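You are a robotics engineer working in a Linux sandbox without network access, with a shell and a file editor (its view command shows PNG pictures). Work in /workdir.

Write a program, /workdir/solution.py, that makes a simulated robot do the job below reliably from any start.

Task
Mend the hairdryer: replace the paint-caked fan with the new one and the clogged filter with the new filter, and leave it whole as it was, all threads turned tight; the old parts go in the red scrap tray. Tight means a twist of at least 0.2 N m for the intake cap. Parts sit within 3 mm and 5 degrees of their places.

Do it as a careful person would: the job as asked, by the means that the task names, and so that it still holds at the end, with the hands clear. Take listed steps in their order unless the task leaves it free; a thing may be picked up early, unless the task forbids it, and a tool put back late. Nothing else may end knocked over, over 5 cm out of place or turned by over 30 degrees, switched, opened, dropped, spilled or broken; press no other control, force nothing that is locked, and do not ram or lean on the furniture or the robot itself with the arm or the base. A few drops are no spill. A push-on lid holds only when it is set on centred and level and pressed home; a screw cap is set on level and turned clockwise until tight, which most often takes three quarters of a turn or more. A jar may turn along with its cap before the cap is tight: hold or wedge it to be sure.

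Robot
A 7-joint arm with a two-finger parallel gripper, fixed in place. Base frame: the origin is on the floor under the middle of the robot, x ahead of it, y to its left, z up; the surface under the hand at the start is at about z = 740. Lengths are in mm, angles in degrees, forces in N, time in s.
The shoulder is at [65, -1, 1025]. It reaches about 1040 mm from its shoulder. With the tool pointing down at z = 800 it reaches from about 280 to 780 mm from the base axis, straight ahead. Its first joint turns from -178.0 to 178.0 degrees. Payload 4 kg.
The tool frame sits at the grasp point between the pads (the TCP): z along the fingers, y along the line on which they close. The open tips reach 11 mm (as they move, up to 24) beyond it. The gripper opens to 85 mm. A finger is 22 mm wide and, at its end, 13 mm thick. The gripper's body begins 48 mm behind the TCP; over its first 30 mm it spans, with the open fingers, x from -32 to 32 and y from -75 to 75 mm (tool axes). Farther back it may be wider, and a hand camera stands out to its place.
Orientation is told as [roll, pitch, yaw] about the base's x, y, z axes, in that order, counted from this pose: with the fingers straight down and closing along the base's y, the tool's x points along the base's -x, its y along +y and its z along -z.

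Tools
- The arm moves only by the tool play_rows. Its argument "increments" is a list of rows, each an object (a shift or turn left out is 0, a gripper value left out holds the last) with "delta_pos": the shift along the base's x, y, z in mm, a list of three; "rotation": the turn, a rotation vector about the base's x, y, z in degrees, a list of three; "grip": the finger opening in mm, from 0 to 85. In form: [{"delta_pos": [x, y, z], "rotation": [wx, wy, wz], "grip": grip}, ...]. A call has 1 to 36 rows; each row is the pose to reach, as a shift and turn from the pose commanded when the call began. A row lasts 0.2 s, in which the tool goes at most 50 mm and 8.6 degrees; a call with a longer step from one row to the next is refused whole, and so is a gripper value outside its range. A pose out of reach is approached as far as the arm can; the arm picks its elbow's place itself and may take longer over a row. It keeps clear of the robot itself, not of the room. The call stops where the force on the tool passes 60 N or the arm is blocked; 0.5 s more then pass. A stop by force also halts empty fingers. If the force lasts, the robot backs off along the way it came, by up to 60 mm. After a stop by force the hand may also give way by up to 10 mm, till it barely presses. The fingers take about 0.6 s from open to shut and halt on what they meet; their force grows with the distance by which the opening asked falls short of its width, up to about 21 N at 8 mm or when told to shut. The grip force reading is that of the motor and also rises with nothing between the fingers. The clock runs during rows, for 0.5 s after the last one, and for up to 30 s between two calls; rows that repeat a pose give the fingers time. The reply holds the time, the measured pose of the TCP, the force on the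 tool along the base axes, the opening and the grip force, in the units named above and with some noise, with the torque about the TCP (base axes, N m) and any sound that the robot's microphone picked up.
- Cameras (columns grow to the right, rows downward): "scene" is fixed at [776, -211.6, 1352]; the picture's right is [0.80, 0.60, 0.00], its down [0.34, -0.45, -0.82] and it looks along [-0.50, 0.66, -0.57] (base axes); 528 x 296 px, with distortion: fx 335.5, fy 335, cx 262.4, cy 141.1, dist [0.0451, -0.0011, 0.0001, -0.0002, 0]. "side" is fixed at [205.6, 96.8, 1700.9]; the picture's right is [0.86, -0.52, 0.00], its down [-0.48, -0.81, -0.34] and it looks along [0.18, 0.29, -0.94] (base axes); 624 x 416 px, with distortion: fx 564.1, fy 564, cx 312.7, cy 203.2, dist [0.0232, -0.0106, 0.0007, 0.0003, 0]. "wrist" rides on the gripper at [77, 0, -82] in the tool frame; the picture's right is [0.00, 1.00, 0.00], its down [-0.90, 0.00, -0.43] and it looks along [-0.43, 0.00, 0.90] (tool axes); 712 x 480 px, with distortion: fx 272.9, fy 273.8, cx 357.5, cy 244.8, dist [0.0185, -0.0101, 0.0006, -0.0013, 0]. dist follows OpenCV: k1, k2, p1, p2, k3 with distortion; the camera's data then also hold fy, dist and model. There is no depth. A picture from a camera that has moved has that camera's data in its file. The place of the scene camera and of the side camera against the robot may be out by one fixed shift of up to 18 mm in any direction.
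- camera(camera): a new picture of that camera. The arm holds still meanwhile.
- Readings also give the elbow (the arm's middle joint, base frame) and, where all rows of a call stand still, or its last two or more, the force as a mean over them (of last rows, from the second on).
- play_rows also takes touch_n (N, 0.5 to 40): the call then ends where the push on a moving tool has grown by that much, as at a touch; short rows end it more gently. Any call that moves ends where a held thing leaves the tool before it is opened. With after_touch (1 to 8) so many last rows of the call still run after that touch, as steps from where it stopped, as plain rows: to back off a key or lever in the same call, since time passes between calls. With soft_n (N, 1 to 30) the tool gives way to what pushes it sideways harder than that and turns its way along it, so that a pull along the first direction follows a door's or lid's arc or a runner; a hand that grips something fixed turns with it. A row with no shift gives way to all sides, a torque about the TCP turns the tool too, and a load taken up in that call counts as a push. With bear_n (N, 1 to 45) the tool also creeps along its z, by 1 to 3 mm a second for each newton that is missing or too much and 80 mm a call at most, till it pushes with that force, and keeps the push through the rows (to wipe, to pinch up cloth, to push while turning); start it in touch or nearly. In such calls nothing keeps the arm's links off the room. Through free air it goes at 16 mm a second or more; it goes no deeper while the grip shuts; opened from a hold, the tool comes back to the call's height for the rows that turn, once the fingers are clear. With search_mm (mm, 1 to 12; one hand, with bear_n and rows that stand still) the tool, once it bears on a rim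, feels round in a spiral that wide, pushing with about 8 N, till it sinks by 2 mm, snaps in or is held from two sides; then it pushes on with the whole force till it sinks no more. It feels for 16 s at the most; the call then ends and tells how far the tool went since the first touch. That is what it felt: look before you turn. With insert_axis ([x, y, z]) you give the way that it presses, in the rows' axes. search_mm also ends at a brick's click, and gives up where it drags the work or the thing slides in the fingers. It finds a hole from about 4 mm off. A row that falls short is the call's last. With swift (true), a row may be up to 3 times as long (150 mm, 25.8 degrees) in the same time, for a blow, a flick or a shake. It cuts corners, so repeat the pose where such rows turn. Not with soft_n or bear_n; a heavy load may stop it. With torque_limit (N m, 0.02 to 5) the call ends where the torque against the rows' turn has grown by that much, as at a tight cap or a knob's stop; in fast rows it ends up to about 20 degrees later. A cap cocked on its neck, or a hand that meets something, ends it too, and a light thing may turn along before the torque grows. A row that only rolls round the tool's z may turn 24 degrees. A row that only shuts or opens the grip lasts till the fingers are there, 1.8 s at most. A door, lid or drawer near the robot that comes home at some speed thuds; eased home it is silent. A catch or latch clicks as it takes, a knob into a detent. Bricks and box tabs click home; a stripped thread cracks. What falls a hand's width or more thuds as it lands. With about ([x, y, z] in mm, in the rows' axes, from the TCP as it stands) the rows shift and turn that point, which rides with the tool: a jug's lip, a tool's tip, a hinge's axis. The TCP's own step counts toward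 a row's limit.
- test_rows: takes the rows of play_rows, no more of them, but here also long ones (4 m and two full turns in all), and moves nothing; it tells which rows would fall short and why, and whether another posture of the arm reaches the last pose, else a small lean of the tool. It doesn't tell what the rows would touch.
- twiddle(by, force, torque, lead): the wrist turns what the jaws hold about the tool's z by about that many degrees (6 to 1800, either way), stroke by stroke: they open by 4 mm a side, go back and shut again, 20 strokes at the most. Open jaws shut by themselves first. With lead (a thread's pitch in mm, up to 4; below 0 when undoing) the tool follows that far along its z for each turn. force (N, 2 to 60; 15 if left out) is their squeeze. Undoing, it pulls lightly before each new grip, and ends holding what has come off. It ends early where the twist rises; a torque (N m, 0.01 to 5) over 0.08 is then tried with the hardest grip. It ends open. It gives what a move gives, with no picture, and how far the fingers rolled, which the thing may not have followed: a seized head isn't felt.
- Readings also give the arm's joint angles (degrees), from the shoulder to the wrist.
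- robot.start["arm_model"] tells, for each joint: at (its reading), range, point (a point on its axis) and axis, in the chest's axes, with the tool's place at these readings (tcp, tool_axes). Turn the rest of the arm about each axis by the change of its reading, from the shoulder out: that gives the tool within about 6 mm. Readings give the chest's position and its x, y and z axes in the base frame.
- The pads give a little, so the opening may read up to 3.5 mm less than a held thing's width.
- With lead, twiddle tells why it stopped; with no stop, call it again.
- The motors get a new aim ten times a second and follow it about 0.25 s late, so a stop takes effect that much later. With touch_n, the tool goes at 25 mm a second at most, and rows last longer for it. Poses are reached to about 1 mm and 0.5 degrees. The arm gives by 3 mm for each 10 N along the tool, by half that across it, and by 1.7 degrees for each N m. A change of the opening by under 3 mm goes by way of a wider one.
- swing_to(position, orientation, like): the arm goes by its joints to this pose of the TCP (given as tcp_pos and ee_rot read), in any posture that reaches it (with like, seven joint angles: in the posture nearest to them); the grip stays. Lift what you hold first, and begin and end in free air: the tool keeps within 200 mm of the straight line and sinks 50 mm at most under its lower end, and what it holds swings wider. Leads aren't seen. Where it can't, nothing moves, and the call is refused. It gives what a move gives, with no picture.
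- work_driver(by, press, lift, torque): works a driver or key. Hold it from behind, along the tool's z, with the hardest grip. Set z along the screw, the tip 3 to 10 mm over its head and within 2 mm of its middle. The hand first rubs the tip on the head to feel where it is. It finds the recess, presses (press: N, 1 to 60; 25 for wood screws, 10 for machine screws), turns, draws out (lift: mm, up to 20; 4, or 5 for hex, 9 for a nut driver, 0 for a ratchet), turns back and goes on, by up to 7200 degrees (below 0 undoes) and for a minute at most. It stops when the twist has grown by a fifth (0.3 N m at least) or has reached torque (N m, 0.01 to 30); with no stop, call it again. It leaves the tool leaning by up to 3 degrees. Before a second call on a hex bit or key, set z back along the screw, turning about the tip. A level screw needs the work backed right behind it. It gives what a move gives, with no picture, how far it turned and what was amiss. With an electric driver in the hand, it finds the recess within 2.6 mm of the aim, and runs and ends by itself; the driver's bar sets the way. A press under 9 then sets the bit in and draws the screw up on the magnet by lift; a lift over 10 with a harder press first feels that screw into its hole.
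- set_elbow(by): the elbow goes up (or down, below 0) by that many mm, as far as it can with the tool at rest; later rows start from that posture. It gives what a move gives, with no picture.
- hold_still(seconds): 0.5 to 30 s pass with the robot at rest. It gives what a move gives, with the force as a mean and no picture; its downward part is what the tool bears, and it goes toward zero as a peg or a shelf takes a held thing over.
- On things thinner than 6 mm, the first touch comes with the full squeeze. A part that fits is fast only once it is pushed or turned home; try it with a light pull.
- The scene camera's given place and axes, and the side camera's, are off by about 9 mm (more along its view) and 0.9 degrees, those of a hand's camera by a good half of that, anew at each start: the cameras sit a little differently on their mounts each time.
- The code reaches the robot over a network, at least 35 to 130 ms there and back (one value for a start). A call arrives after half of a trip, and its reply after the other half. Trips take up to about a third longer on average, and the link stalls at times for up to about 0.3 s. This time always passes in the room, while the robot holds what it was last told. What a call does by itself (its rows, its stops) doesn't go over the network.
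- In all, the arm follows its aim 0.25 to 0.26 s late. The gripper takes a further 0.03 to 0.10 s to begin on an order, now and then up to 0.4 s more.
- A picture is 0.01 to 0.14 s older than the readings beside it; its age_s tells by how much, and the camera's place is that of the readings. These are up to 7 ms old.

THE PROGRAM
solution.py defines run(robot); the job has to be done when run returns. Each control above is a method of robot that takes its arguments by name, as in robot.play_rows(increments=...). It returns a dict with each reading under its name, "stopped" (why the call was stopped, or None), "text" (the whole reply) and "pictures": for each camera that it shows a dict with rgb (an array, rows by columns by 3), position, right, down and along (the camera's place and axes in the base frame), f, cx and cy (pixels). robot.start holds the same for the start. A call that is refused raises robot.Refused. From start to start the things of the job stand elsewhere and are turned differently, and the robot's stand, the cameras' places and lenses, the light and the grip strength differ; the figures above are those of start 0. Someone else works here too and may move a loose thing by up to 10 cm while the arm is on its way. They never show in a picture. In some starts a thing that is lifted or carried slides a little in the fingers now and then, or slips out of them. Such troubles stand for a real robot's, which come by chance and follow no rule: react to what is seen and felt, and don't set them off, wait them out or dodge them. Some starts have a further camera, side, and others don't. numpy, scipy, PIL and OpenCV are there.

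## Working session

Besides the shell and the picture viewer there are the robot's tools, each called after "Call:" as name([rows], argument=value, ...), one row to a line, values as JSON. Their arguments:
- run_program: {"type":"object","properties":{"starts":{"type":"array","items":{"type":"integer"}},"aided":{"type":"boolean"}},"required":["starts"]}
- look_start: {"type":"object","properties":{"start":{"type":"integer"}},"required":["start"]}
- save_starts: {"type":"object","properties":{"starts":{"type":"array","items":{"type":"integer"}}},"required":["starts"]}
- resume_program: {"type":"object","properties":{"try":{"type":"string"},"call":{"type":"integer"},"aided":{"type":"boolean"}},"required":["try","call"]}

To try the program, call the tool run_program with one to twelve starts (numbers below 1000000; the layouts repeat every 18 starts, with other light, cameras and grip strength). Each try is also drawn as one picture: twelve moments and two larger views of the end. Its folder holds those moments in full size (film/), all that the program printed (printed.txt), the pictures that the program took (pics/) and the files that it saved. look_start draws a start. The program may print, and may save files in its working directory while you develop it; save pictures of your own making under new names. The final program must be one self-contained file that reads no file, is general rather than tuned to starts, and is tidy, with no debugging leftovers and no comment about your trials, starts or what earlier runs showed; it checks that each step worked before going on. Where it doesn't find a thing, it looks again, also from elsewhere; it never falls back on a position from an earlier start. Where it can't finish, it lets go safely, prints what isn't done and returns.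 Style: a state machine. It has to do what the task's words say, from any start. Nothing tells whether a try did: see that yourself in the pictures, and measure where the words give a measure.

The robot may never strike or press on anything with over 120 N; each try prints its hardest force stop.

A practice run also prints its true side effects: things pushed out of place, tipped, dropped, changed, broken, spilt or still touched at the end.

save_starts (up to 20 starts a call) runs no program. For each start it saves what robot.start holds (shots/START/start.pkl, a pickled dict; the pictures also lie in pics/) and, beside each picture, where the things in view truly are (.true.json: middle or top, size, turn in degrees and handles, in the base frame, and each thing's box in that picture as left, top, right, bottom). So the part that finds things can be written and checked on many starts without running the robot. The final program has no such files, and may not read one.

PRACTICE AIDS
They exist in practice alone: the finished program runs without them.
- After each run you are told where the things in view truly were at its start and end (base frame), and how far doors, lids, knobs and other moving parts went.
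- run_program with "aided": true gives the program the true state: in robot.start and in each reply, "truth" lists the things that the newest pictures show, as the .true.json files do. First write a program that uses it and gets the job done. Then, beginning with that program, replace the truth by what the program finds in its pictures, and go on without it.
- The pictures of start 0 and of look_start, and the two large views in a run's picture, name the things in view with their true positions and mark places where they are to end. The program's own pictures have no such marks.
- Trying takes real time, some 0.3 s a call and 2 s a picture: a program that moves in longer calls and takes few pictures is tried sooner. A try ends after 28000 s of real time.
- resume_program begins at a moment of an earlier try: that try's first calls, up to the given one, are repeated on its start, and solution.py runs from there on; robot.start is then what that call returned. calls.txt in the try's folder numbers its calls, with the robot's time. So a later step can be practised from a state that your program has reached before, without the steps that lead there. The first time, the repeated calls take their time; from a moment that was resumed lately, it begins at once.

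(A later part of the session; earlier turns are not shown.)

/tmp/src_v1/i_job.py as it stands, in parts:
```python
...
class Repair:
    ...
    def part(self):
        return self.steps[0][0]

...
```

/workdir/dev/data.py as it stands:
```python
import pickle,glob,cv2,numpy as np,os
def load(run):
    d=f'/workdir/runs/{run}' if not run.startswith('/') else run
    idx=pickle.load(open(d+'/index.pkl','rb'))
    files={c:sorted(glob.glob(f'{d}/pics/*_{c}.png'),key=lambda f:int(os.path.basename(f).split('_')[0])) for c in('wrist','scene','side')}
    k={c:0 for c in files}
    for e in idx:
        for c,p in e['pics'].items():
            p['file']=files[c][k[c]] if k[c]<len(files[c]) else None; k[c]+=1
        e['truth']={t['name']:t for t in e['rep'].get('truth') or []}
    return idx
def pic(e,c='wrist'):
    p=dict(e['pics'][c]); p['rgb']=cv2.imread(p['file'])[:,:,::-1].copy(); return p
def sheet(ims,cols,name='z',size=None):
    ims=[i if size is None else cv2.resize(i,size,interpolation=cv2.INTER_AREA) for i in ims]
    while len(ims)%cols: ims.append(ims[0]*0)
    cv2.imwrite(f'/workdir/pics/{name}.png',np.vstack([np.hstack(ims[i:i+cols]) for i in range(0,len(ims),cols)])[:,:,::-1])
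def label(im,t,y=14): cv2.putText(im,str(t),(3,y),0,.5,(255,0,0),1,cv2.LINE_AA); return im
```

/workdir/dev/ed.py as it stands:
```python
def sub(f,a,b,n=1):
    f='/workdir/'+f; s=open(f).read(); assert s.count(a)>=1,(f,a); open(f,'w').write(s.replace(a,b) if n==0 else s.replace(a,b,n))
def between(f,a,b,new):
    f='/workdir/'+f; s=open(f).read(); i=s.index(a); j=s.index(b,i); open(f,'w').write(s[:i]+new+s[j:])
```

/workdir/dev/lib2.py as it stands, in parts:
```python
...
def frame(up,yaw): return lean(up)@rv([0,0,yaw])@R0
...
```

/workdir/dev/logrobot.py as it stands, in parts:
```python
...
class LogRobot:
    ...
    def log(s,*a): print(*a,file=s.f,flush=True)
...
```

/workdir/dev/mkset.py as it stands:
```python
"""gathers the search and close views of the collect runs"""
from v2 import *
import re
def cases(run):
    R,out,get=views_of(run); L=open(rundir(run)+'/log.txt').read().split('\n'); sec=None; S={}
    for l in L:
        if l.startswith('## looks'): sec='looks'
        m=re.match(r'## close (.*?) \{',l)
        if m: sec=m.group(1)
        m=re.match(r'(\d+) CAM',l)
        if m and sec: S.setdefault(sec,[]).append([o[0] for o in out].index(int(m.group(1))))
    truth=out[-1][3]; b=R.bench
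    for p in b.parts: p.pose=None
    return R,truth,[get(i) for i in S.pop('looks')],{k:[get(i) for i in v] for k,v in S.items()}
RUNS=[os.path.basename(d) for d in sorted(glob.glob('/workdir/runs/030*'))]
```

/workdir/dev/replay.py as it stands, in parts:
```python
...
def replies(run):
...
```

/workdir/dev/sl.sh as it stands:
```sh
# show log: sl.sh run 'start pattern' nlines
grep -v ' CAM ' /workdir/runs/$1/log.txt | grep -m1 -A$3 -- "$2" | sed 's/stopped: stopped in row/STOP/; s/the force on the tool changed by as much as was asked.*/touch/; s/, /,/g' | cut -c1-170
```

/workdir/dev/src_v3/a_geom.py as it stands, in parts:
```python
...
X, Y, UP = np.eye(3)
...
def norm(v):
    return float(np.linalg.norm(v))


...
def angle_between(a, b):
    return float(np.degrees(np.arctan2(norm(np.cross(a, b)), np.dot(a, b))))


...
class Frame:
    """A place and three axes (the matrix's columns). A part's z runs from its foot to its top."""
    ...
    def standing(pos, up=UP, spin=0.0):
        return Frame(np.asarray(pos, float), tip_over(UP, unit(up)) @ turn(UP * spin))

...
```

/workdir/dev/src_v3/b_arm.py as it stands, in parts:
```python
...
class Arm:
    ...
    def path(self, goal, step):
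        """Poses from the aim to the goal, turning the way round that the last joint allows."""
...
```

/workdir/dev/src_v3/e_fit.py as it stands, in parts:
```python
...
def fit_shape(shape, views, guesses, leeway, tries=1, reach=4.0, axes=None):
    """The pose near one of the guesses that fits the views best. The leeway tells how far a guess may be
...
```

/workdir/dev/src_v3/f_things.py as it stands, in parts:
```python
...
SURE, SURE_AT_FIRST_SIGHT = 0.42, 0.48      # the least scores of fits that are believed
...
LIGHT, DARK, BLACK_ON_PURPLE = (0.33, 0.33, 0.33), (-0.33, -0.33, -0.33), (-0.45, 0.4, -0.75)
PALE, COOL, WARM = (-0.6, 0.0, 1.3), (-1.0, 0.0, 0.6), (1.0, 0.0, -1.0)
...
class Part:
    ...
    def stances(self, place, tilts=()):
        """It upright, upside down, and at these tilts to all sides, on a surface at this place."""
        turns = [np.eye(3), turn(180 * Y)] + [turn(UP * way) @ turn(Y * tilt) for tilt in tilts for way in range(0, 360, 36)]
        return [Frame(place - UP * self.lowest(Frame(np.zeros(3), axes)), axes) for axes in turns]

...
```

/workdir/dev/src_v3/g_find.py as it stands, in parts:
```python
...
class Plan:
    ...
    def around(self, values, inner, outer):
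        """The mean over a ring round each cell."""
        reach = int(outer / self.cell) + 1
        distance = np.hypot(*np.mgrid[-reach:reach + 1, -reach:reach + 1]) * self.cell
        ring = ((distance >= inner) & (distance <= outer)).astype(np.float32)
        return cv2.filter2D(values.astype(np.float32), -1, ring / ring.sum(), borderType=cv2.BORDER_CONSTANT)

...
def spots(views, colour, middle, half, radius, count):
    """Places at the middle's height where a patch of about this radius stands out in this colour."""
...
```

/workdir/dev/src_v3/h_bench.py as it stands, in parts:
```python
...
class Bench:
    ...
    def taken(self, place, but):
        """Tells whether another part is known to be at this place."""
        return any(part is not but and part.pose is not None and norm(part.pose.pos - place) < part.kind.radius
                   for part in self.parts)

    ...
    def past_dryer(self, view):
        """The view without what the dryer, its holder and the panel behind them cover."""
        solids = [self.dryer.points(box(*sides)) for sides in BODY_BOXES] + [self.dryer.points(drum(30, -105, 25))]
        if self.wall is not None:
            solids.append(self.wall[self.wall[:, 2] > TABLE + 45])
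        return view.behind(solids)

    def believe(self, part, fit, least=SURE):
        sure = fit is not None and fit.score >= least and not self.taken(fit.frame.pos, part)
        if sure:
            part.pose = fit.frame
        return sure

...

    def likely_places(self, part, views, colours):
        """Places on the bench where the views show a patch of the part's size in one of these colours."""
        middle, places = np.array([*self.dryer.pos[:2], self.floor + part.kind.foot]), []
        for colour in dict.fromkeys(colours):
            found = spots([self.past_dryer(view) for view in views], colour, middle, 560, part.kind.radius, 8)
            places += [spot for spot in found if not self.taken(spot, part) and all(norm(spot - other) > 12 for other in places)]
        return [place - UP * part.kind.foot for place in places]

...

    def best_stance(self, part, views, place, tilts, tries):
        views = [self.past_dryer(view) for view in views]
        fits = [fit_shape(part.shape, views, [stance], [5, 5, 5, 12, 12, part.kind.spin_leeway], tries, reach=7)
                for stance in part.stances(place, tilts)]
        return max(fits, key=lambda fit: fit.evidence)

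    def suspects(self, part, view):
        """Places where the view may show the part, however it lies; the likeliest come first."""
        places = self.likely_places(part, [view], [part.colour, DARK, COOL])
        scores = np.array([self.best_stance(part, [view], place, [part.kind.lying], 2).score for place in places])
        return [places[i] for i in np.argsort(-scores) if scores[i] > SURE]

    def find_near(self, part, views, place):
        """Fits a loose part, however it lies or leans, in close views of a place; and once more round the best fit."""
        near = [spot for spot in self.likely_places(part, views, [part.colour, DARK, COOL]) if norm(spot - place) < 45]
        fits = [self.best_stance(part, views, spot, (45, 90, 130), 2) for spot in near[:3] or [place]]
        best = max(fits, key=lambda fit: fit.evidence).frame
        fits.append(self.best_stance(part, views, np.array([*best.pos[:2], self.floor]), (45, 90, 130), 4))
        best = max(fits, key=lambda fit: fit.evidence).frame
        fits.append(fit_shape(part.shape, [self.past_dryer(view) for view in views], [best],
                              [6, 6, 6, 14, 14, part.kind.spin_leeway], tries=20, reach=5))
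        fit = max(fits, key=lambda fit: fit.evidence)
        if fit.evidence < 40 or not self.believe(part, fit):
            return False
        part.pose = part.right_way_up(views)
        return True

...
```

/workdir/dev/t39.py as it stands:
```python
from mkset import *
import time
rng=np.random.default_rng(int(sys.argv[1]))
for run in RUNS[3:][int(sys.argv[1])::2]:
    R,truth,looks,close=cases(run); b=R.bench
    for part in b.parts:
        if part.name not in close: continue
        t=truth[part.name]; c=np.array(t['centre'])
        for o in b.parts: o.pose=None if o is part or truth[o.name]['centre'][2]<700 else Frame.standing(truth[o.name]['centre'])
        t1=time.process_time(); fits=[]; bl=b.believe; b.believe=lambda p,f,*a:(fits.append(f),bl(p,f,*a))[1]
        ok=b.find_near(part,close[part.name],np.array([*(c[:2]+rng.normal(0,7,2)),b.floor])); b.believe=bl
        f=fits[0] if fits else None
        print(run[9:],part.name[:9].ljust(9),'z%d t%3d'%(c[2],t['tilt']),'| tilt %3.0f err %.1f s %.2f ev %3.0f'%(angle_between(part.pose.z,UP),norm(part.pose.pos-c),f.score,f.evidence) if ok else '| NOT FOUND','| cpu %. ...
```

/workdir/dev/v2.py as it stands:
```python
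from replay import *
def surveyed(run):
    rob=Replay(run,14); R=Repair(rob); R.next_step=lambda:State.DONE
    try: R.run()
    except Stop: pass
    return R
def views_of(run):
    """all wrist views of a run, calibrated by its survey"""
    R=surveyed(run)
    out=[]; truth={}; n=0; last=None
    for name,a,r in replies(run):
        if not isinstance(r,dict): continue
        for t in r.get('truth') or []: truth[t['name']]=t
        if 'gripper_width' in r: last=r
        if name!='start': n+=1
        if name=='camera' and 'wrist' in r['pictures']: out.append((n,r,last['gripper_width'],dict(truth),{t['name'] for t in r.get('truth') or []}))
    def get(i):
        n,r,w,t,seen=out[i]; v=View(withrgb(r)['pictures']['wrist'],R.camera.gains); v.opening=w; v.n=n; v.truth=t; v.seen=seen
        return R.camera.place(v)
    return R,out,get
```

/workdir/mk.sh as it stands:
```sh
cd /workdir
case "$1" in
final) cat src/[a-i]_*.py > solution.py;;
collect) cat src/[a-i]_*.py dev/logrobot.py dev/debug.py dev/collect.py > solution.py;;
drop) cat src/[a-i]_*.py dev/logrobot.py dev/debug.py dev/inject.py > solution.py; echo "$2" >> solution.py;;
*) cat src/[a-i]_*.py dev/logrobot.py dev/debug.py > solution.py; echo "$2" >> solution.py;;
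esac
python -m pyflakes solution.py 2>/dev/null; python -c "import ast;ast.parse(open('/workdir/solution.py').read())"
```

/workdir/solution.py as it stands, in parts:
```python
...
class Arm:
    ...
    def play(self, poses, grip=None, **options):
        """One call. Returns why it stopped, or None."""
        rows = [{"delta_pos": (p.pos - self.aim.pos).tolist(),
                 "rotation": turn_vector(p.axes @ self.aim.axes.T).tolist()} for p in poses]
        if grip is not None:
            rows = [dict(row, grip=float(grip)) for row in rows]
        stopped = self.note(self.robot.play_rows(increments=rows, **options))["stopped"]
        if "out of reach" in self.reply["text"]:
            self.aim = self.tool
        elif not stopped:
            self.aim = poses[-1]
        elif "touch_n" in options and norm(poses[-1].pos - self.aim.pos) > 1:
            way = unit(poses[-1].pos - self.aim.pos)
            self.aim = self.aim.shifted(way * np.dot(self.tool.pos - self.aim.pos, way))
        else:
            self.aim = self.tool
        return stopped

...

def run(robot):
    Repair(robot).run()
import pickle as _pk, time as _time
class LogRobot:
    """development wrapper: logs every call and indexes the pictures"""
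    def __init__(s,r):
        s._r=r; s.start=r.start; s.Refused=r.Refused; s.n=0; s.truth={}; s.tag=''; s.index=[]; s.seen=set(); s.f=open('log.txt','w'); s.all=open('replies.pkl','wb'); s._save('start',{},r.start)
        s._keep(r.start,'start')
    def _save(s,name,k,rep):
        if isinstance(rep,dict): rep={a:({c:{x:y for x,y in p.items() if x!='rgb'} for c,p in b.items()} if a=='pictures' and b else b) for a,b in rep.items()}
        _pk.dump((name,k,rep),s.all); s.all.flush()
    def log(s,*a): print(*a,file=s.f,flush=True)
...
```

```bash
cd /workdir/dev; export OMP_NUM_THREADS=1; python drops.py 029 028 | grep -i "fan\|028\|138" | cut -c1-250; cd ..; sh dev/sl.sh 033_start405 '== LIFT intake cap' 16;  sh dev/sl.sh 033_start408 '== LOCATE new filter' 60 | grep -v stance
```

```text
== LIFT intake cap call 20 cpu 12
    height 8.9 off [-1.6 -0.3]
21 play {'n': 11,'touch_n': 4} t=103.7 p=[414.4,452.1,957.2] r=[1.3,-0.1,59.3] F=[-0.4,-0.2,-0.4] w=58.0 j4=63.5 j7=168.8 
== SET_DOWN intake cap call 21 cpu 12
22 play [2] t=104.9 p=[415.1,451.3,1000.1] r=[1.4,-0.1,59.3] F=[-0.8,0.5,-0.1] w=58.0 j4=58.1 j7=170.3 
23 play [20] t=109.5 p=[342.2,523.5,999.1] r=[-0.8,0.2,-98.0] F=[-0.9,0.1,-0.7] w=58.0 j4=52.8 j7=17.0 
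24 play [18] t=113.9 p=[277.7,587.5,999.1] r=[-0.1,-0.1,120.3] F=[0.3,0.7,-0.4] w=58.0 j4=42.5 j7=-123.3 
    fit look_with_part intake cap v1 0.74 565 [276.9 586.1 995.2] tilt 0.5/-62 ch [ 1.8  0.1  0.1  0.4 -0.6  0. ] TRUE [278.0,587.0,996.0] 0
    fit follow new filter v1 0.73 141 [294.8 483.2 764.3] tilt 2.1/31 ch [-0.7 -0.3  0.1 -0.7  2.1  0. ] TRUE [296.0,484.0,764.0] 0
    fit follow new fan v1 0.96 59 [379.9 559.9 757.9] tilt 0.7/176 ch [-0.1 -0.3  0.2  0.1 -0.2  0.2] TRUE [381.0,561.0,759.0] 0
26 play [8] t=117.1 p=[277.7,589.6,819.4] r=[-0.1,0.4,119.9] F=[-0.2,0.1,0.6] w=32.2 j4=60.9 j7=-120.7 
27 play {'n': 7,'touch_n': 3} t=117.9 p=[277.6,589.5,819.0] r=[-0.2,0.4,120.4] F=[0.3,-1.1,0.2] w=0.0 j4=61.0 j7=-120.2 stopped in row 1: the held thing left the tool; th
!!  Trouble('a careful move was STOP 1: the held thing left the tool; the commanded pose is now the measured one')
== RECOVER intake cap call 27 cpu 13
28 hold {'seconds': 1.0} t=119.6 p=[277.7,589.6,819.2] r=[-0.2,0.4,120.4] F=[0.08,0.0,0.05] w=0.0 j4=60.9 j7=-120.2 
29 play [1] t=121.1 p=[277.6,589.6,819.2] r=[-0.2,0.4,120.4] F=[-0.17,-0.08,0.07] w=68.4 j4=60.9 j7=-120.2 
30 play [6] t=123.0 p=[278.3,589.6,968.5] r=[-0.2,0.4,120.3] F=[0.3,-0.1,-0.2] w=68.4 j4=46.4 j7=-122.6 
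== LOCATE new filter call 92 cpu 19
93 play [19] t=197.2 p=[934.1,75.8,979.1] r=[3.9,38.8,-162.6] F=[0.2,0.2,1.1] w=70.3 j4=29.6 j7=16.5 
    fit follow new filter v1 0.05 108 [941.5  77.7 763.8] tilt 3.7/123 ch [ 1.5  1.7 -0.1 -1.9  1.7  0. ] TRUE [395.0,585.0,764.0] 0
!!  Trouble('the new filter is not where it was')
== RECOVER new filter call 94 cpu 20
95 hold {'seconds': 1.0} t=199.5 p=[933.8,74.6,978.8] r=[4.1,38.9,-162.5] F=[0.19,-0.12,-0.1] w=70.3 j4=30.1 j7=16.5 
96 play [1] t=200.2 p=[933.8,74.6,978.8] r=[4.1,38.9,-162.5] F=[-0.16,-0.06,0.2] w=70.3 j4=30.1 j7=16.5 
== NEXT_STEP new filter call 96 cpu 20
== SEARCH new filter call 96 cpu 20
97 play [13] t=203.4 p=[685.2,223.5,1077.9] r=[-7.6,3.3,129.0] F=[0.5,0.5,-0.6] w=85.0 j4=26.8 j7=-66.6 
    fit fit_on_seat new fan v1 0.33 15 [449.8 487.1 903.3] tilt 1.9/-46 ch [-0.1 -0.1  0.2  0.1 -0.  -0.2] TRUE [450.0,488.0,904.0] 2
    fit fit_on_seat new filter v1 0.47 39 [449.7 487.3 904.7] tilt 2.0/-42 ch [-0.3 -0.1  1.4 -0.   0.  -0. ] TRUE [395.0,585.0,764.0] 0
    fit find_on_dryer new filter v1 0.60 35 [449.8 487.6 908.5] tilt 4.5/-3 ch [-0.5  0.2  0.2 -3.   1.4 -0. ] TRUE [395.0,585.0,764.0] 0
== NEXT_STEP new filter call 98 cpu 20
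== LOCATE new filter call 98 cpu 20
99 play [11] t=207.0 p=[452.8,487.8,968.0] r=[2.3,-3.8,150.1] F=[-0.3,-0.3,0.2] w=70.0 j4=41.4 j7=-75.1 
    fit follow_dryer dryer v1 0.73 164 [449.4 486.8 900.9] tilt 2.0/-43 ch [-0.  -0.6 -0.  -0.   0.  -0.1] 
    fit follow_dryer dryer v2 0.68 279 [449.5 486.9 900.8] tilt 2.0/-44 ch [ 0.   0.2 -0.   0.   0.  -0.2] 
    fit fit_on_seat new fan v1 0.89 102 [449.6 486.5 903.7] tilt 1.9/-46 ch [ 0.3 -0.3  0.5  0.1 -0.1  0.4] TRUE [450.0,488.0,904.0] 2
!!  Trouble('the new filter is not where it was')
== RECOVER new filter call 100 cpu 21
101 hold {'seconds': 1.0} t=208.9 p=[453.4,487.8,968.8] r=[2.2,-3.9,150.1] F=[-0.04,-0.24,-0.14] w=70.0 j4=41.3 j7=-75.1 
102 play [1] t=209.6 p=[453.4,487.8,968.8] r=[2.2,-3.9,150.1] F=[-0.23,-0.08,0.03] w=70.0 j4=41.3 j7=-75.1 
== NEXT_STEP new filter call 102 cpu 21
== SEARCH new filter call 102 cpu 21
103 play [11] t=212.4 p=[405.7,363.1,1040.0] r=[0.0,0.2,-134.1] F=[0.2,-0.4,-0.8] w=84.7 j4=72.4 j7=-1.0 
    fit fit_on_seat new fan v1 0.91 110 [449.7 486.2 903.9] tilt 2.2/-48 ch [ 0.5 -0.3  0.7  0.2  0.1  0.3] TRUE [450.0,488.0,904.0] 2
105 play [14] t=222.7 p=[408.3,558.1,967.4] r=[0.0,0.2,120.9] F=[0.7,0.1,0.4] w=84.7 j4=33.8 j7=-111.7 
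106 play [3] t=224.0 p=[408.9,560.0,866.3] r=[0.0,0.1,121.2] F=[0.2,-0.4,0.6] w=84.7 j4=46.8 j7=-109.7 
108 play [5] t=225.7 p=[407.8,559.2,969.3] r=[-0.1,0.1,121.1] F=[0.3,0.0,0.3] w=84.7 j4=33.4 j7=-111.8 
109 play [17] t=229.9 p=[400.3,625.4,966.3] r=[-0.2,8.2,-118.7] F=[0.4,-0.4,0.2] w=84.7 j4=28.8 j7=0.0 
110 play [3] t=231.0 p=[402.1,628.1,868.9] r=[-0.2,4.3,-118.8] F=[0.1,-0.5,2.3] w=84.7 j4=31.2 j7=0.0 
112 play [4] t=232.5 p=[401.8,623.4,968.0] r=[-0.1,8.2,-118.7] F=[-0.2,-0.6,0.2] w=84.7 j4=29.3 j7=0.7 
113 play [17] t=236.4 p=[339.5,595.3,967.8] r=[-0.1,0.1,1.2] F=[-1.1,-0.1,0.8] w=84.7 j4=32.7 j7=111.9 
114 play [3] t=237.6 p=[342.1,595.4,864.9] r=[-0.1,0.1,1.2] F=[0.4,0.2,0.1] w=84.7 j4=46.3 j7=110.2 
    fit find_near new filter v3 0.59 440 [393.7 585.  764.3] tilt 0.9/171 ch [ 0.   0.  -0.   0.  -0.2 -0. ] TRUE [395.0,585.0,764.0] 0
== NEXT_STEP new filter call 115 cpu 52
== LOCATE new fan call 115 cpu 52
116 play [5] t=263.3 p=[339.3,595.8,970.7] r=[0.0,0.1,1.2] F=[0.0,0.2,-0.4] w=84.7 j4=32.3 j7=111.8 
117 play [5] t=264.9 p=[449.9,490.2,968.0] r=[1.1,2.3,-15.4] F=[-0.2,0.0,-0.2] w=36.1 j4=46.8 j7=109.6 
    fit follow_dryer dryer v1 0.87 220 [449.6 486.9 900.9] tilt 2.0/-44 ch [ 0.1  0.   0.  -0.   0.   0.4] 
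    fit follow_dryer dryer v3 0.76 699 [449.6 486.9 900.9] tilt 2.1/-43 ch [ 0.   0.   0.  -0.   0.  -0.3] 
    fit fit_on_seat new fan v1 0.91 98 [449.2 487.  903.1] tilt 1.9/-45 ch [-0.4 -0.2 -0.1  0.1 -0.2  0.3] TRUE [450.0,488.0,904.0] 2
== NEXT_STEP new fan call 118 cpu 53
== LOCATE new filter call 118 cpu 53
119 play [4] t=267.0 p=[392.2,589.5,965.1] r=[2.3,-0.8,-30.2] F=[1.1,-0.6,-0.8] w=70.1 j4=30.1 j7=86.5 
    fit follow new filter v1 0.65 165 [393.4 585.1 764.1] tilt 0.7/2 ch [-0.3  0.1 -0.2  0.1  1.4 -0. ] TRUE [395.0,585.0,764.0] 0
== GRASP new filter call 120 cpu 53
121 play [1] t=268.2 p=[392.6,588.8,966.8] r=[1.8,0.8,-30.1] F=[0.6,0.7,0.4] w=70.1 j4=28.8 j7=87.2 
122 play [5] t=269.9 p=[391.8,588.6,822.1] r=[-0.6,0.8,-30.1] F=[-0.4,0.2,0.0] w=70.1 j4=41.8 j7=86.1 
    fit follow new filter v1 0.71 268 [394.2 584.7 764. ] tilt 0.6/147 ch [ 0.8 -0.4 -0.1 -0.3 -1.2 -0. ] TRUE [395.0,585.0,764.0] 0
    fit follow new filter v2 0.65 434 [393.9 584.8 764.3] tilt 0.4/132 ch [-0.3  0.1  0.2  0.   0.2  0. ] TRUE [395.0,585.0,764.0] 0
124 play [3] t=271.8 p=[393.5,587.4,812.5] r=[-0.1,-0.2,-45.2] F=[0.7,-0.1,0.0] w=70.1 j4=43.7 j7=71.5 
125 play {'n': 8,'touch_n': 5} t=273.9 p=[393.3,586.6,773.1] r=[-0.1,-0.2,-45.1] F=[0.6,-0.3,-0.4] w=70.1 j4=45.8 j7=71.4 Traceback (most recent call last):
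  File "/workdir/dev/drops.py", line 5, in <module>
    L=open(d+'/log.txt').read().split('\n'); rep=[x[2] for x in replies(os.path.basename(d)) if isinstance(x[2],dict)]; n=0
      ~~~~^^^^^^^^^^^^^^
FileNotFoundError: [Errno 2] No such file or directory: '/workdir/runs/028_start138/log.txt'
```

```bash
cd /workdir; sh dev/sl.sh 033_start408 '== SURVEY' 34 | grep fit; cd dev; python drops.py 029 | grep -i "fan" | cut -c1-250; grep -h "fit find_standing" ../runs/033*/log.txt | grep "v3" | awk '{print $3,$4,$6,$7}' | sort | awk '{printf "%s; ",$0}'
```

```text
    fit find_dryer ? v6 0.71 2834 [449.  487.3 900.6] tilt 1.8/-45 ch [-0.  -1.2  0.4  1.3  1.3 -0. ] 
    fit find_dryer dryer v6 0.71 3280 [449.  487.3 900.6] tilt 1.7/-46 ch [ 0.   0.   0.   0.  -0.1 -0.1] 
    fit find_slab tray v6 0.64 486 [604.8 330.9 746. ] tilt 0.0/-54 ch [-2.2  1.5 -0.4 -0.  -0.  -0.1] 
    fit find_slab repair board v6 0.89 2277 [471.3 465.1 745. ] tilt 0.1/-54 ch [ 1.1 -0.7 -1.4  0.1 -0.  -0.1] TRUE [472.0,465.0,743.0] 0
    fit find_standing ? v3 0.94 133 [341.3 650.3 759. ] tilt 1.0/132 ch [-0.3  3.   0.6 -0.8 -0.5 22.5] 
    fit find_standing ? v3 0.64 480 [393.7 585.3 765.3] tilt 0.9/-163 ch [-2.8 -1.9  1.   0.3 -0.8 -0. ] 
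    fit follow_dryer dryer v1 0.71 646 [448.9 487.4 900.7] tilt 1.7/-47 ch [-0.2  0.   0.1  0.  -0.   0.1] 
    fit follow_dryer dryer v1 0.71 648 [448.9 487.4 900.7] tilt 1.7/-47 ch [-0.  -0.   0.1  0.  -0.   0. ] 
    fit fit_on_seat intake cap v1 0.74 566 [448.7 487.3 901.1] tilt 1.6/-47 ch [-0.1 -0.1  0.3  0.  -0.1 -0. ] TRUE [450.0,488.0,901.0] 2
    fit look_with_part intake cap v1 0.73 779 [289.4 557.7 994.4] tilt 0.8/26 ch [0.4 0.2 1.6 0.1 0.9 0. ] TRUE [290.0,559.0,995.0] 1
    fit follow new filter v1 0.00 0 [393.7 585.3 765.3] tilt 0.9/-163 ch [0. 0. 0. 0. 0. 0.] TRUE [395.0,585.0,764.0] 0
    fit find_standing new filter v1 0.31 48 [912.5  93.7 764.2] tilt 6.3/-125 ch [-1.4 -1.2 -0.1  5.2 -3.6  0. ] TRUE [395.0,585.0,764.0] 0
    fit find_standing new filter v1 0.57 34 [940.   76.1 763.8] tilt 3.9/163 ch [-6.4 -1.3 -0.5 -1.2 -3.7  0. ] TRUE [395.0,585.0,764.0] 0
start301 75 paint-caked fan 0.78 ([601.0, 420.0, 13.0], 123) sear !it_was_not_foun sear !it_was_not_foun sear !it_was_not_foun sear !it_was_not_foun sear !it_was_not_foun sear !it_was_not_foun sear !it_was_not_foun give next
start303 82 paint-caked fan 0.86 ([234.0, -1267.0, 13.0], 123) sear !it_was_not_foun sear !it_was_not_foun sear !it_was_not_foun sear !a_move_fell_short') sear !it_was_not_foun sear !it_was_not_foun sear !a_move_fell_short') give next
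start304 109 new fan 0.60 ([240.0, 665.0, 759.0], 0) sear next LGL CAL veri next
start305 302 paint-caked fan 0.75 ([257.0, 474.0, 759.0], 0) sear next LGL SV
start305 356 new fan 1.24 ([304.0, 689.0, 759.0], 0) sear next LGL CAL veri next
start307 75 paint-caked fan 1.00 ([578.0, 552.0, 759.0], 123) sear next loca !the_hand_finds_no_way_to_the_pai loca !the_hand_finds_no_way_to_the_pai loca !the_hand_finds_no_way_to_the_pai loca !the_hand_finds_no_way_to_the_pai loca !the_hand_finds_n
start307 138 new fan 0.84 ([290.0, 554.0, 759.0], 0) sear next LGL CAL veri next
? v3 130 [543.3; ? v3 133 [341.3; ? v3 145 [246.2; ? v3 155 [223.2; ? v3 158 [219.4; ? v3 162 [316.2; ? v3 168 [380.2; ? v3 173 [147.1; ? v3 307 [282.5; ? v3 311 [290.3; ? v3 38 [654.6; ? v3 471 [447.2; ? v3 473 [295.5; ? v3 480 [393.7; ? v3 487 [272.8; ? v3 493 [175.1; ? v3 497 [277.3; ? v3 500 [217.4; ? v3 525 [492.3; ? v3 548 [349.9; ? v3 597 [203.1; ? v3 94 [310.6; ? v3 98 [156.3; ? v3 98 [212.6; ? v3 99 [267.9; 
```

```bash
cd /workdir; cat > dev/ev.py <<'EOF'
import re,glob,sys,collections,numpy as np
T=collections.defaultdict(list);F=collections.defaultdict(list)
for f in glob.glob('/workdir/runs/*/log.txt'):
    for l in open(f):
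        m=re.match(r'\s+fit (\w+) (.*?) v(\d) ([\d.]+) (\d+) \[(.*?)\] .*TRUE \[(.*?)\]',l)
        if not m: continue
        w,n,v,s,c,p,t=m.groups(); s=float(s);c=int(c)
        if w not in('find_standing','fit_on_seat','find_on_dryer','follow'): continue
        if s<(.42 if w=='follow' else .48): continue
        d=np.linalg.norm(np.array(p.split(),float)-np.array(t.split(','),float))
        (T if d<8 else F)[w,n].append((round(c*(s-.35)),s,c,round(d)))
for k in sorted(set(T)|set(F)):
    print(k,len(T[k]),sorted(T[k])[:4],'\n      FALSE',len(F[k]),sorted(F[k])[::-1][:6])
EOF
python dev/ev.py
```

```text
('find_on_dryer', 'clogged filter') 23 [(18, 0.55, 90, 2), (43, 0.68, 129, 4), (47, 0.78, 110, 1), (53, 0.81, 115, 1)] 
      FALSE 49 [(24, 0.73, 64, 226), (24, 0.72, 64, 227), (24, 0.72, 64, 226), (24, 0.71, 66, 226), (24, 0.71, 66, 226), (24, 0.71, 66, 226)]
('find_on_dryer', 'intake cap') 38 [(179, 0.68, 541, 1), (186, 0.71, 518, 2), (200, 0.68, 606, 1), (202, 0.7, 577, 2)] 
      FALSE 2 [(20, 0.7, 56, 952), (10, 0.55, 49, 989)]
('find_on_dryer', 'new fan') 20 [(50, 0.84, 102, 3), (50, 0.91, 89, 3), (51, 0.88, 97, 1), (51, 0.9, 92, 2)] 
      FALSE 0 []
('find_on_dryer', 'new filter') 18 [(114, 0.75, 284, 2), (132, 0.79, 300, 1), (138, 0.78, 321, 2), (138, 0.82, 294, 2)] 
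      FALSE 81 [(93, 0.78, 217, 169), (83, 0.79, 188, 171), (83, 0.79, 188, 170), (82, 0.79, 187, 171), (82, 0.79, 187, 170), (82, 0.78, 191, 170)]
('find_on_dryer', 'paint-caked fan') 37 [(14, 0.49, 98, 4), (17, 0.52, 98, 2), (17, 0.52, 101, 3), (18, 0.54, 93, 5)] 
      FALSE 0 []
('find_standing', 'new fan') 8 [(20, 0.7, 57, 1), (29, 0.9, 52, 1), (30, 0.96, 49, 2), (31, 0.9, 57, 6)] 
      FALSE 0 []
('find_standing', 'new filter') 6 [(27, 0.57, 124, 1), (35, 0.65, 117, 4), (50, 0.65, 165, 2), (51, 0.64, 177, 2)] 
      FALSE 5 [(69, 0.63, 248, 16), (10, 0.48, 75, 619), (7, 0.57, 34, 746), (6, 0.5, 38, 664), (4, 0.48, 32, 774)]
('fit_on_seat', 'clogged filter') 83 [(28, 0.74, 71, 1), (29, 0.67, 90, 1), (33, 0.61, 128, 6), (48, 0.77, 115, 1)] 
      FALSE 1 [(13, 0.72, 35, 460)]
('fit_on_seat', 'intake cap') 137 [(176, 0.69, 517, 1), (194, 0.71, 539, 1), (194, 0.72, 523, 2), (199, 0.68, 602, 2)] 
      FALSE 1 [(12, 0.48, 96, 946)]
('fit_on_seat', 'new fan') 238 [(5, 0.55, 23, 2), (7, 0.56, 33, 3), (11, 0.66, 35, 2), (12, 0.67, 37, 2)] 
      FALSE 0 []
('fit_on_seat', 'new filter') 61 [(112, 0.75, 279, 1), (113, 0.71, 315, 1), (117, 0.74, 301, 1), (119, 0.74, 304, 1)] 
      FALSE 5 [(12, 0.64, 40, 197), (10, 0.59, 41, 274), (10, 0.5, 64, 183), (9, 0.63, 31, 195), (8, 0.59, 32, 2164)]
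('fit_on_seat', 'paint-caked fan') 119 [(7, 0.54, 38, 3), (8, 0.51, 47, 4), (9, 0.51, 56, 3), (10, 0.57, 45, 3)] 
      FALSE 0 []
('follow', 'clogged filter') 201 [(7, 0.61, 28, 1), (10, 0.67, 31, 3), (13, 0.74, 33, 0), (15, 0.59, 64, 2)] 
      FALSE 0 []
('follow', 'intake cap') 406 [(43, 0.92, 76, 1), (44, 0.97, 71, 3), (46, 0.95, 76, 1), (46, 0.96, 75, 3)] 
      FALSE 0 []
('follow', 'new fan') 514 [(5, 0.55, 24, 2), (10, 0.68, 29, 1), (17, 0.5, 111, 3), (17, 0.51, 109, 1)] 
      FALSE 4 [(78, 0.83, 162, 15), (59, 0.93, 102, 16), (55, 0.95, 92, 26), (50, 0.69, 147, 26)]
('follow', 'new filter') 474 [(4, 0.51, 28, 3), (12, 0.44, 130, 5), (12, 0.44, 136, 6), (13, 0.63, 46, 1)] 
      FALSE 0 []
('follow', 'paint-caked fan') 148 [(15, 0.61, 57, 2), (24, 0.87, 47, 2), (25, 0.87, 49, 4), (25, 0.9, 45, 1)] 
      FALSE 0 []
```

```bash
cd /workdir; for f in runs/*/log.txt; do python - "$f" <<'EOF'
import re,sys,numpy as np
f=sys.argv[1]; st=''; out=[]; prev=[]
for l in open(f):
    if l.startswith('=='): st=l.split()[1]
    m=re.match(r'\s+fit (\w+) (.*?) v(\d) ([\d.]+) (\d+) \[(.*?)\] .*TRUE \[(.*?)\]',l)
    if not m: continue
    w,n,v,s,c,p,t=m.groups(); s=float(s);c=int(c)
    d=np.linalg.norm(np.array(p.split(),float)-np.array(t.split(','),float))
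    if w in('find_on_dryer','fit_on_seat') and s>=.48 and d>8: out.append((st,w[:6],n[:5],s,c,round(d),p.split()[2],prev[-2:] ))
    prev.append((n[:7],s,c))
if out: print(f,len(out),out[:2])
EOF
done 2>&1 | cut -c1-330
```

```text
runs/017_start0/log.txt 40 [('SEARCH', 'find_o', 'clogg', 0.49, 75, 240, '913.4', [('clogged', 0.42, 64), ('clogged', 0.43, 72)]), ('SEARCH', 'find_o', 'new f', 0.53, 55, 176, '908.2', [('new fil', 0.35, 87), ('new fil', 0.46, 55)])]
runs/017_start2/log.txt 82 [('SEARCH', 'find_o', 'clogg', 0.65, 74, 226, '902.2', [('clogged', 0.35, 45), ('clogged', 0.41, 34)]), ('SEARCH', 'find_o', 'clogg', 0.61, 82, 237, '920.2', [('clogged', 0.41, 34), ('clogged', 0.65, 74)])]
runs/029_start302/log.txt 3 [('SEARCH', 'fit_on', 'intak', 0.48, 96, 946, '900.9', [('intake ', 0.35, 86), ('intake ', 0.44, 74)]), ('SEARCH', 'find_o', 'intak', 0.55, 49, 989, '947.5', [('intake ', 0.44, 74), ('intake ', 0.48, 96)])]
runs/029_start304/log.txt 2 [('SEARCH', 'fit_on', 'new f', 0.5, 64, 183, '903.7', [('new fil', 0.31, 273), ('new fan', 0.29, 12)]), ('SEARCH', 'find_o', 'new f', 0.69, 42, 189, '908.9', [('new fan', 0.29, 12), ('new fil', 0.5, 64)])]
runs/029_start305/log.txt 1 [('SEARCH', 'fit_on', 'clogg', 0.72, 35, 460, '901.4', [('clogged', 0.31, 66), ('paint-c', 0.33, 18)])]
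runs/031_start301/log.txt 6 [('SEARCH', 'find_o', 'clogg', 0.5, 77, 15, '912.8', [('paint-c', 0.19, 56), ('clogged', 0.42, 75)]), ('SEARCH', 'find_o', 'clogg', 0.54, 63, 14, '912.3', [('paint-c', 0.22, 48), ('clogged', 0.39, 61)])]
runs/031_start307/log.txt 2 [('SEARCH', 'fit_on', 'new f', 0.59, 41, 274, '905.5', [('new fil', 0.25, 364), ('new fan', 0.27, 11)]), ('SEARCH', 'find_o', 'new f', 0.68, 39, 278, '914.4', [('new fan', 0.27, 11), ('new fil', 0.59, 41)])]
runs/031_start322/log.txt 2 [('SEARCH', 'fit_on', 'new f', 0.63, 31, 195, '906.7', [('new fil', 0.33, 72), ('new fan', 0.14, 7)]), ('SEARCH', 'fit_on', 'new f', 0.64, 40, 197, '908.3', [('new fil', 0.19, 429), ('new fan', 0.38, 18)])]
runs/033_start408/log.txt 1 [('SEARCH', 'find_o', 'new f', 0.6, 35, 183, '908.5', [('new fan', 0.33, 15), ('new fil', 0.47, 39)])]
```

```bash
cd /workdir; cp solution.py /tmp/sol_dev.py; cd dev; python - <<'EOF'
from replay import replies
R=[x for x in replies('033_start403') if x[0]!='start']
calls=[(R[i][0],R[i][1]) for i in (159,160)]
print([ (c[0],len(c[1]['increments'])) for c in calls])
open('/workdir/solution.py','w').write('CALLS=%r\n'%calls+'''
def run(robot):
    print(robot.start['gripper_width'])
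    for i in range(3):
        r=robot.hold_still(seconds=4); print('hold',r['gripper_width'],r['finger_force'],r.get('truth') and [t for t in r['truth'] if t['name']=='new fan'])
    r=robot.play_rows(**CALLS[0][1]); print(r['gripper_width'],r['stopped'])
    robot.camera(camera='wrist')
    rows=CALLS[1][1]['increments']
    r=robot.play_rows(increments=rows); print(r['gripper_width'],r['stopped'])
    robot.camera(camera='wrist')
''')
EOF
sed -n 157,163p ../runs/033_start403/calls.txt
```

```text
[('play_rows', 9), ('play_rows', 27)]
157 387.9 s camera
158 389.8 s play_rows
159 391.0 s play_rows
160 393.8 s play_rows
161 399.0 s play_rows
162 400.6 s hold_still
163 401.8 s play_rows
```

Call:
resume_program(try="033_start403", call=159)

```text
start 403: the program ran to its end; ended at 412 s after 7 calls; force stops 0; side effects: td fan is still touched; picture: runs/034_start403/film.png
truly, at the start (base frame, mm): new fan middle [146.0, 441.0, 759.0], turned -9.0 degrees; new filter middle [272.0, 530.0, 764.0], turned -150.0 degrees; intake cap middle [309.0, 417.0, 901.0], turned -45.0 degrees; clogged filter middle [309.0, 417.0, 903.0], turned -45.0 degrees; red scrap tray top [465.0, 260.0, 750.0], turned -45.0 degrees; travel hairdryer middle [345.0, 381.0, 833.0], turned -45.0 degrees; iron holder middle [327.0, 398.0, 803.0], turned -45.0 degrees; repair board middle [331.0, 395.0, 743.0], turned -45.0 degrees
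truly, at the end (base frame, mm): new fan middle [162.0, 426.0, 1007.0], turned 174.0 degrees; new filter middle [272.0, 530.0, 764.0], turned -150.0 degrees; intake cap middle [158.0, 544.0, 770.0], turned -85.0 degrees; paint-caked fan middle [485.0, 281.0, 763.0], turned -85.0 degrees; clogged filter middle [443.0, 239.0, 768.0], turned -86.0 degrees; red scrap tray top [465.0, 260.0, 750.0], turned -45.0 degrees; travel hairdryer middle [345.0, 381.0, 833.0], turned -44.0 degrees; iron holder middle [327.0, 398.0, 803.0], turned -45.0 degrees; repair board middle [331.0, 395.0, 743.0], turned -45.0 degrees; hairdryer leaflet middle [505.0, 593.0, 873.0], turned -41.0 degrees
13.7
hold 13.7 26.7 None
hold 13.7 26.5 None
hold 13.7 26.5 None
13.7 None
13.7 None
```

```bash
cd /workdir; cat > /tmp/e.py <<'EOF'
import sys; sys.path.insert(0,'/workdir/dev')
from ed import *
between('src/h_bench.py','    def likely_places(self, part, views, colours):','    def best_stance(','''    def likely_places(self, part, views, colours, around, reach):
        """Places on the bench, within reach of a given one, where the views show a patch of the part's size
        in one of these colours."""
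        middle, places = np.array([*around[:2], self.floor + part.kind.foot]), []
        for colour in dict.fromkeys(colours):
            found = spots([self.past_dryer(view) for view in views], colour, middle, reach + 60, part.kind.radius, 8)
            places += [spot for spot in found if norm(spot - middle) < reach and not self.taken(spot, part)
                       and all(norm(spot - other) > 12 for other in places)]
        return [place - UP * part.kind.foot for place in places]

    def find_standing(self, part, views):
        """Looks for a loose part that stands upright: round its last place if it has one, or else on and by the board."""
        past = [self.past_dryer(view) for view in views]
        area = (self.board.pos, 400) if part.pose is None else (part.pose.pos, 135)
        leeway = [6, 6, 1.5, 10, 10, part.kind.spin_leeway]
        fits = [fit_shape(part.shape, past, part.stances(place)[:1], leeway, tries=6, reach=6)
                for place in self.likely_places(part, views, [part.colour], *area)]
        best = max((fit for fit in fits if fit.evidence > 12), key=lambda fit: fit.score, default=None)
        return self.believe(part, best, SURE_AT_FIRST_SIGHT)

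''')
sub('src/h_bench.py','''self.likely_places(part, [view], [part.colour, DARK, COOL])''','''self.likely_places(part, [view], [part.colour, DARK, COOL], self.dryer.pos, 640)''')
sub('src/h_bench.py','''        near = [spot for spot in self.likely_places(part, views, [part.colour, DARK, COOL]) if norm(spot - place) < 45]
        fits = [self.best_stance(part, views, spot, (45, 90, 130), 2) for spot in near[:3] or [place]]
        best = max(fits, key=lambda fit: fit.evidence).frame
        fits.append(self.best_stance(part, views, np.array([*best.pos[:2], self.floor]), (45, 90, 130), 4))
''','''        near, tilts = self.likely_places(part, views, [part.colour, DARK, COOL], place, 45), (45, 90, 130)
        fits = [self.best_stance(part, views, spot, tilts, 2) for spot in near[:3] or [place]]
        best = max(fits, key=lambda fit: fit.evidence).frame
        fits.append(self.best_stance(part, views, np.array([*best.pos[:2], self.floor]), tilts, 4))
''')
EOF
python /tmp/e.py; grep -n "likely_places" src/*.py dev/debug.py dev/t39.py; sh mk.sh; cd dev; export OMP_NUM_THREADS=1; (timeout 560 python t39.py 0 > /tmp/t39_0.txt 2>&1 &); timeout 560 python t39.py 1 > /tmp/t39_1.txt 2>&1; while pgrep -f t39.py >/dev/null; do sleep 3; done; cat /tmp/t39_0.txt /tmp/t39_1.txt
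```

```text
src/h_bench.py:141:    def likely_places(self, part, views, colours, around, reach):
src/h_bench.py:157:                for place in self.likely_places(part, views, [part.colour], *area)]
src/h_bench.py:169:        places = self.likely_places(part, [view], [part.colour, DARK, COOL], self.dryer.pos, 640)
src/h_bench.py:175:        near, tilts = self.likely_places(part, views, [part.colour, DARK, COOL], place, 45), (45, 90, 130)
313 intake ca z764 t180 | tilt 180 err 1.5 s 0.89 ev 162 | cpu 19 |
313 new filte z770 t 90 | tilt  90 err 1.3 s 0.57 ev  96 | cpu 18 |
313 clogged f z768 t  0 | tilt   0 err 1.4 s 0.89 ev 127 | cpu 9 |
313 new fan   z759 t  0 | tilt   0 err 1.5 s 0.93 ev 113 | cpu 29 |
313 paint-cak z764 t171 | tilt 170 err 1.4 s 0.72 ev  77 | cpu 19 |
315 intake ca z764 t180 | tilt 179 err 1.3 s 0.45 ev 114 | cpu 20 |
315 new filte z762 t171 | tilt 171 err 1.3 s 0.71 ev 215 | cpu 16 |
315 clogged f z764 t 90 | NOT FOUND | cpu 8 |
315 new fan   z759 t  0 | tilt   0 err 1.4 s 0.92 ev 112 | cpu 22 |
315 paint-cak z759 t  0 | tilt   0 err 1.5 s 0.92 ev 111 | cpu 13 |
317 intake ca z764 t  0 | tilt   0 err 1.3 s 0.79 ev 504 | cpu 25 |
317 new filte z764 t  0 | tilt   0 err 1.5 s 0.69 ev 212 | cpu 20 |
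317 clogged f z883 t  4 | NOT FOUND | cpu 2 |
317 new fan   z759 t  0 | tilt   0 err 0.5 s 0.94 ev 117 | cpu 23 |
317 paint-cak z759 t  0 | tilt   0 err 0.4 s 0.94 ev 121 | cpu 13 |
314 intake ca z764 t180 | tilt 179 err 1.8 s 0.52 ev 190 | cpu 17 |
314 new filte z764 t  0 | tilt   0 err 0.9 s 0.67 ev 199 | cpu 18 |
314 clogged f z758 t180 | tilt   1 err 1.3 s 0.82 ev 119 | cpu 9 |
314 new fan   z759 t  0 | tilt   0 err 1.5 s 0.94 ev 117 | cpu 28 |
314 paint-cak z759 t  0 | tilt   0 err 2.0 s 0.90 ev 108 | cpu 14 |
316 intake ca z769 t 90 | tilt  89 err 1.4 s 0.62 ev 138 | cpu 23 |
316 clogged f z774 t 90 | tilt  92 err 1.5 s 0.73 ev  93 | cpu 8 |
316 new fan   z759 t123 | tilt 124 err 1.4 s 0.67 ev  61 | cpu 26 |
```

```bash
cd /workdir/dev; export OMP_NUM_THREADS=1; cat > t40.py <<'EOF'
from mkset import *
R,truth,looks,close=cases('030_start315'); b=R.bench; part=b.old_filter
c=np.array(truth[part.name]['centre'])
for o in b.parts: o.pose=None if o is part or truth[o.name]['centre'][2]<700 else Frame.standing(truth[o.name]['centre'])
views=close[part.name]
print(c,b.floor)
rng=np.random.default_rng(0)
for k in range(4):
    place=np.array([*(c[:2]+rng.normal(0,7,2)),b.floor])
    near=b.likely_places(part,views,[part.colour,DARK,COOL],place,45)
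    print('place',(place-c)[:2].round(),[(s-c)[:2].round() for s in near])
    for s in near+[place]:
        f=b.best_stance(part,views,s,(45,90,130),2); print('   ',(f.frame.pos-c).round(),'%.2f %.0f'%(f.score,f.evidence),round(angle_between(f.frame.z,UP)))
    part.pose=None; print(b.find_near(part,views,place))
EOF
timeout 550 python t40.py
```

```text
[392. 692. 764.] 746.8121145598257
place [ 1. -1.] [array([36., -6.]), array([-24.,   9.]), array([  3., -26.]), array([-4., 12.]), array([-34.,  -8.])]
    [38. -5.  7.] 0.26 -21 99
    [-24.   8.   8.] 0.22 -33 124
    [  7. -25.   6.] 0.25 -25 88
    [-1.  7. -1.] 0.42 16 95
    [-32.  -4.  13.] 0.12 -59 56
    [-1.  0. -0.] 0.76 99 90
False
place [4. 1.] [array([34., -7.]), array([  4., -27.]), array([-26.,   8.]), array([-6., 11.]), array([-36.,  -9.])]
    [35. -9.  8.] 0.28 -18 93
    [  8. -27.   5.] 0.26 -22 86
    [-27.   9.   5.] 0.21 -33 98
    [-3.  3. -2.] 0.44 22 94
    [-33.  -8.  14.] 0.11 -62 132
    [0. 1. 3.] 0.48 31 81
False
place [-4.  3.] [array([36., -5.]), array([-26.,   8.]), array([  4., -25.]), array([-4., 13.]), array([-34.,  -7.]), array([  1., -37.])]
    [37. -5. 10.] 0.27 -20 96
    [-24.  13.  -1.] 0.20 -37 95
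    [  2. -21.   4.] 0.26 -23 96
    [-1.  7. -1.] 0.41 15 95
    [-32.  -3.  13.] 0.14 -55 64
    [  0. -37.   7.] 0.22 -34 89
    [-2.  1. -0.] 0.76 100 90
False
place [9. 7.] [array([34., -6.]), array([-26.,   9.]), array([  4., -26.]), array([-6., 12.])]
    [35. -8.  7.] 0.29 -15 97
    [-24.  13.  -1.] 0.20 -37 97
    [  8. -27.   5.] 0.26 -22 86
    [-2.  6. -2.] 0.35 -1 95
    [10.  2. 13.] 0.30 -13 55
False
```

```bash
cd /workdir; cat > /tmp/e.py <<'EOF'
import sys; sys.path.insert(0,'/workdir/dev')
from ed import *
sub('src/h_bench.py','''        near, tilts = self.likely_places(part, views, [part.colour, DARK, COOL], place, 45), (45, 90, 130)
        fits = [self.best_stance(part, views, spot, tilts, 2) for spot in near[:3] or [place]]
''','''        near = sorted(self.likely_places(part, views, [part.colour, DARK, COOL], place, 45), key=lambda spot: norm(spot - place))
        tilts = (45, 90, 130)
        fits = [self.best_stance(part, views, spot, tilts, 2) for spot in [place] + near[:3]]
''')
EOF
python /tmp/e.py; sh mk.sh; cd dev; export OMP_NUM_THREADS=1; sed -i 's/RUNS\[3:\]/RUNS/; s/normal(0,7,2)/normal(0,10,2)/' t39.py; (timeout 570 python t39.py 0 > /tmp/t39_0.txt 2>&1 &); timeout 570 python t39.py 1 > /tmp/t39_1.txt 2>&1; while pgrep -f t39.py >/dev/null; do sleep 1; done; cat /tmp/t39_0.txt /tmp/t39_1.txt | cut -c1-75
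```

```text
310 new filte z764 t180 | tilt 179 err 1.8 s 0.65 ev 182 | cpu 14 |
310 new fan   z759 t  0 | tilt   0 err 2.0 s 0.89 ev 107 | cpu 26 |
310 paint-cak z763 t  0 | tilt   1 err 2.3 s 0.73 ev  75 | cpu 17 |
312 intake ca z777 t140 | tilt 139 err 1.1 s 0.84 ev 150 | cpu 17 |
312 new filte z762 t170 | tilt 170 err 1.9 s 0.70 ev 210 | cpu 14 |
312 clogged f z774 t 90 | tilt  91 err 1.7 s 0.85 ev 109 | cpu 7 |
312 new fan   z759 t  0 | tilt   0 err 1.9 s 0.92 ev 114 | cpu 28 |
312 paint-cak z763 t123 | tilt 123 err 1.7 s 0.69 ev  65 | cpu 30 |
314 intake ca z764 t180 | tilt 179 err 1.8 s 0.52 ev 190 | cpu 21 |
314 new filte z764 t  0 | tilt   0 err 0.9 s 0.67 ev 199 | cpu 24 |
314 clogged f z758 t180 | tilt   1 err 1.3 s 0.82 ev 119 | cpu 8 |
314 new fan   z759 t  0 | tilt   0 err 1.5 s 0.94 ev 117 | cpu 34 |
314 paint-cak z759 t  0 | tilt   0 err 2.0 s 0.90 ev 108 | cpu 23 |
316 intake ca z769 t 90 | tilt  89 err 1.4 s 0.62 ev 138 | cpu 27 |
316 clogged f z774 t 90 | tilt  88 err 1.7 s 0.73 ev  92 | cpu 10 |
316 new fan   z759 t123 | tilt 124 err 1.4 s 0.67 ev  61 | cpu 34 |
311 new filte z764 t  0 | tilt   0 err 1.4 s 0.68 ev 218 | cpu 18 |
311 clogged f z770 t 90 | tilt  90 err 1.0 s 0.72 ev  96 | cpu 7 |
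311 new fan   z756 t 13 | tilt  13 err 1.5 s 0.91 ev 119 | cpu 26 |
311 paint-cak z759 t  0 | tilt   0 err 2.1 s 0.87 ev 106 | cpu 21 |
313 intake ca z764 t180 | tilt 180 err 1.5 s 0.89 ev 162 | cpu 22 |
313 new filte z770 t 90 | tilt  90 err 1.3 s 0.57 ev  95 | cpu 18 |
313 clogged f z768 t  0 | tilt   0 err 1.1 s 0.89 ev 127 | cpu 8 |
313 new fan   z759 t  0 | tilt   0 err 1.5 s 0.93 ev 113 | cpu 28 |
313 paint-cak z764 t171 | tilt 170 err 1.4 s 0.72 ev  77 | cpu 27 |
315 intake ca z764 t180 | tilt 179 err 1.3 s 0.45 ev 114 | cpu 28 |
315 new filte z762 t171 | tilt 171 err 1.3 s 0.71 ev 215 | cpu 24 |
315 clogged f z764 t 90 | tilt  90 err 1.3 s 0.76 ev 100 | cpu 10 |
315 new fan   z759 t  0 | tilt   0 err 1.4 s 0.92 ev 112 | cpu 23 |
315 paint-cak z759 t  0 | tilt   0 err 1.5 s 0.92 ev 111 | cpu 22 |
317 intake ca z764 t  0 | tilt   0 err 1.3 s 0.79 ev 504 | cpu 30 |
317 new filte z764 t  0 | tilt   0 err 1.4 s 0.69 ev 212 | cpu 23 |
317 clogged f z883 t  4 | NOT FOUND | cpu 3 |
317 new fan   z759 t  0 | tilt   0 err 0.5 s 0.94 ev 117 | cpu 32 |
317 paint-cak z759 t  0 | tilt   0 err 0.4 s 0.94 ev 121 | cpu 21 |
```

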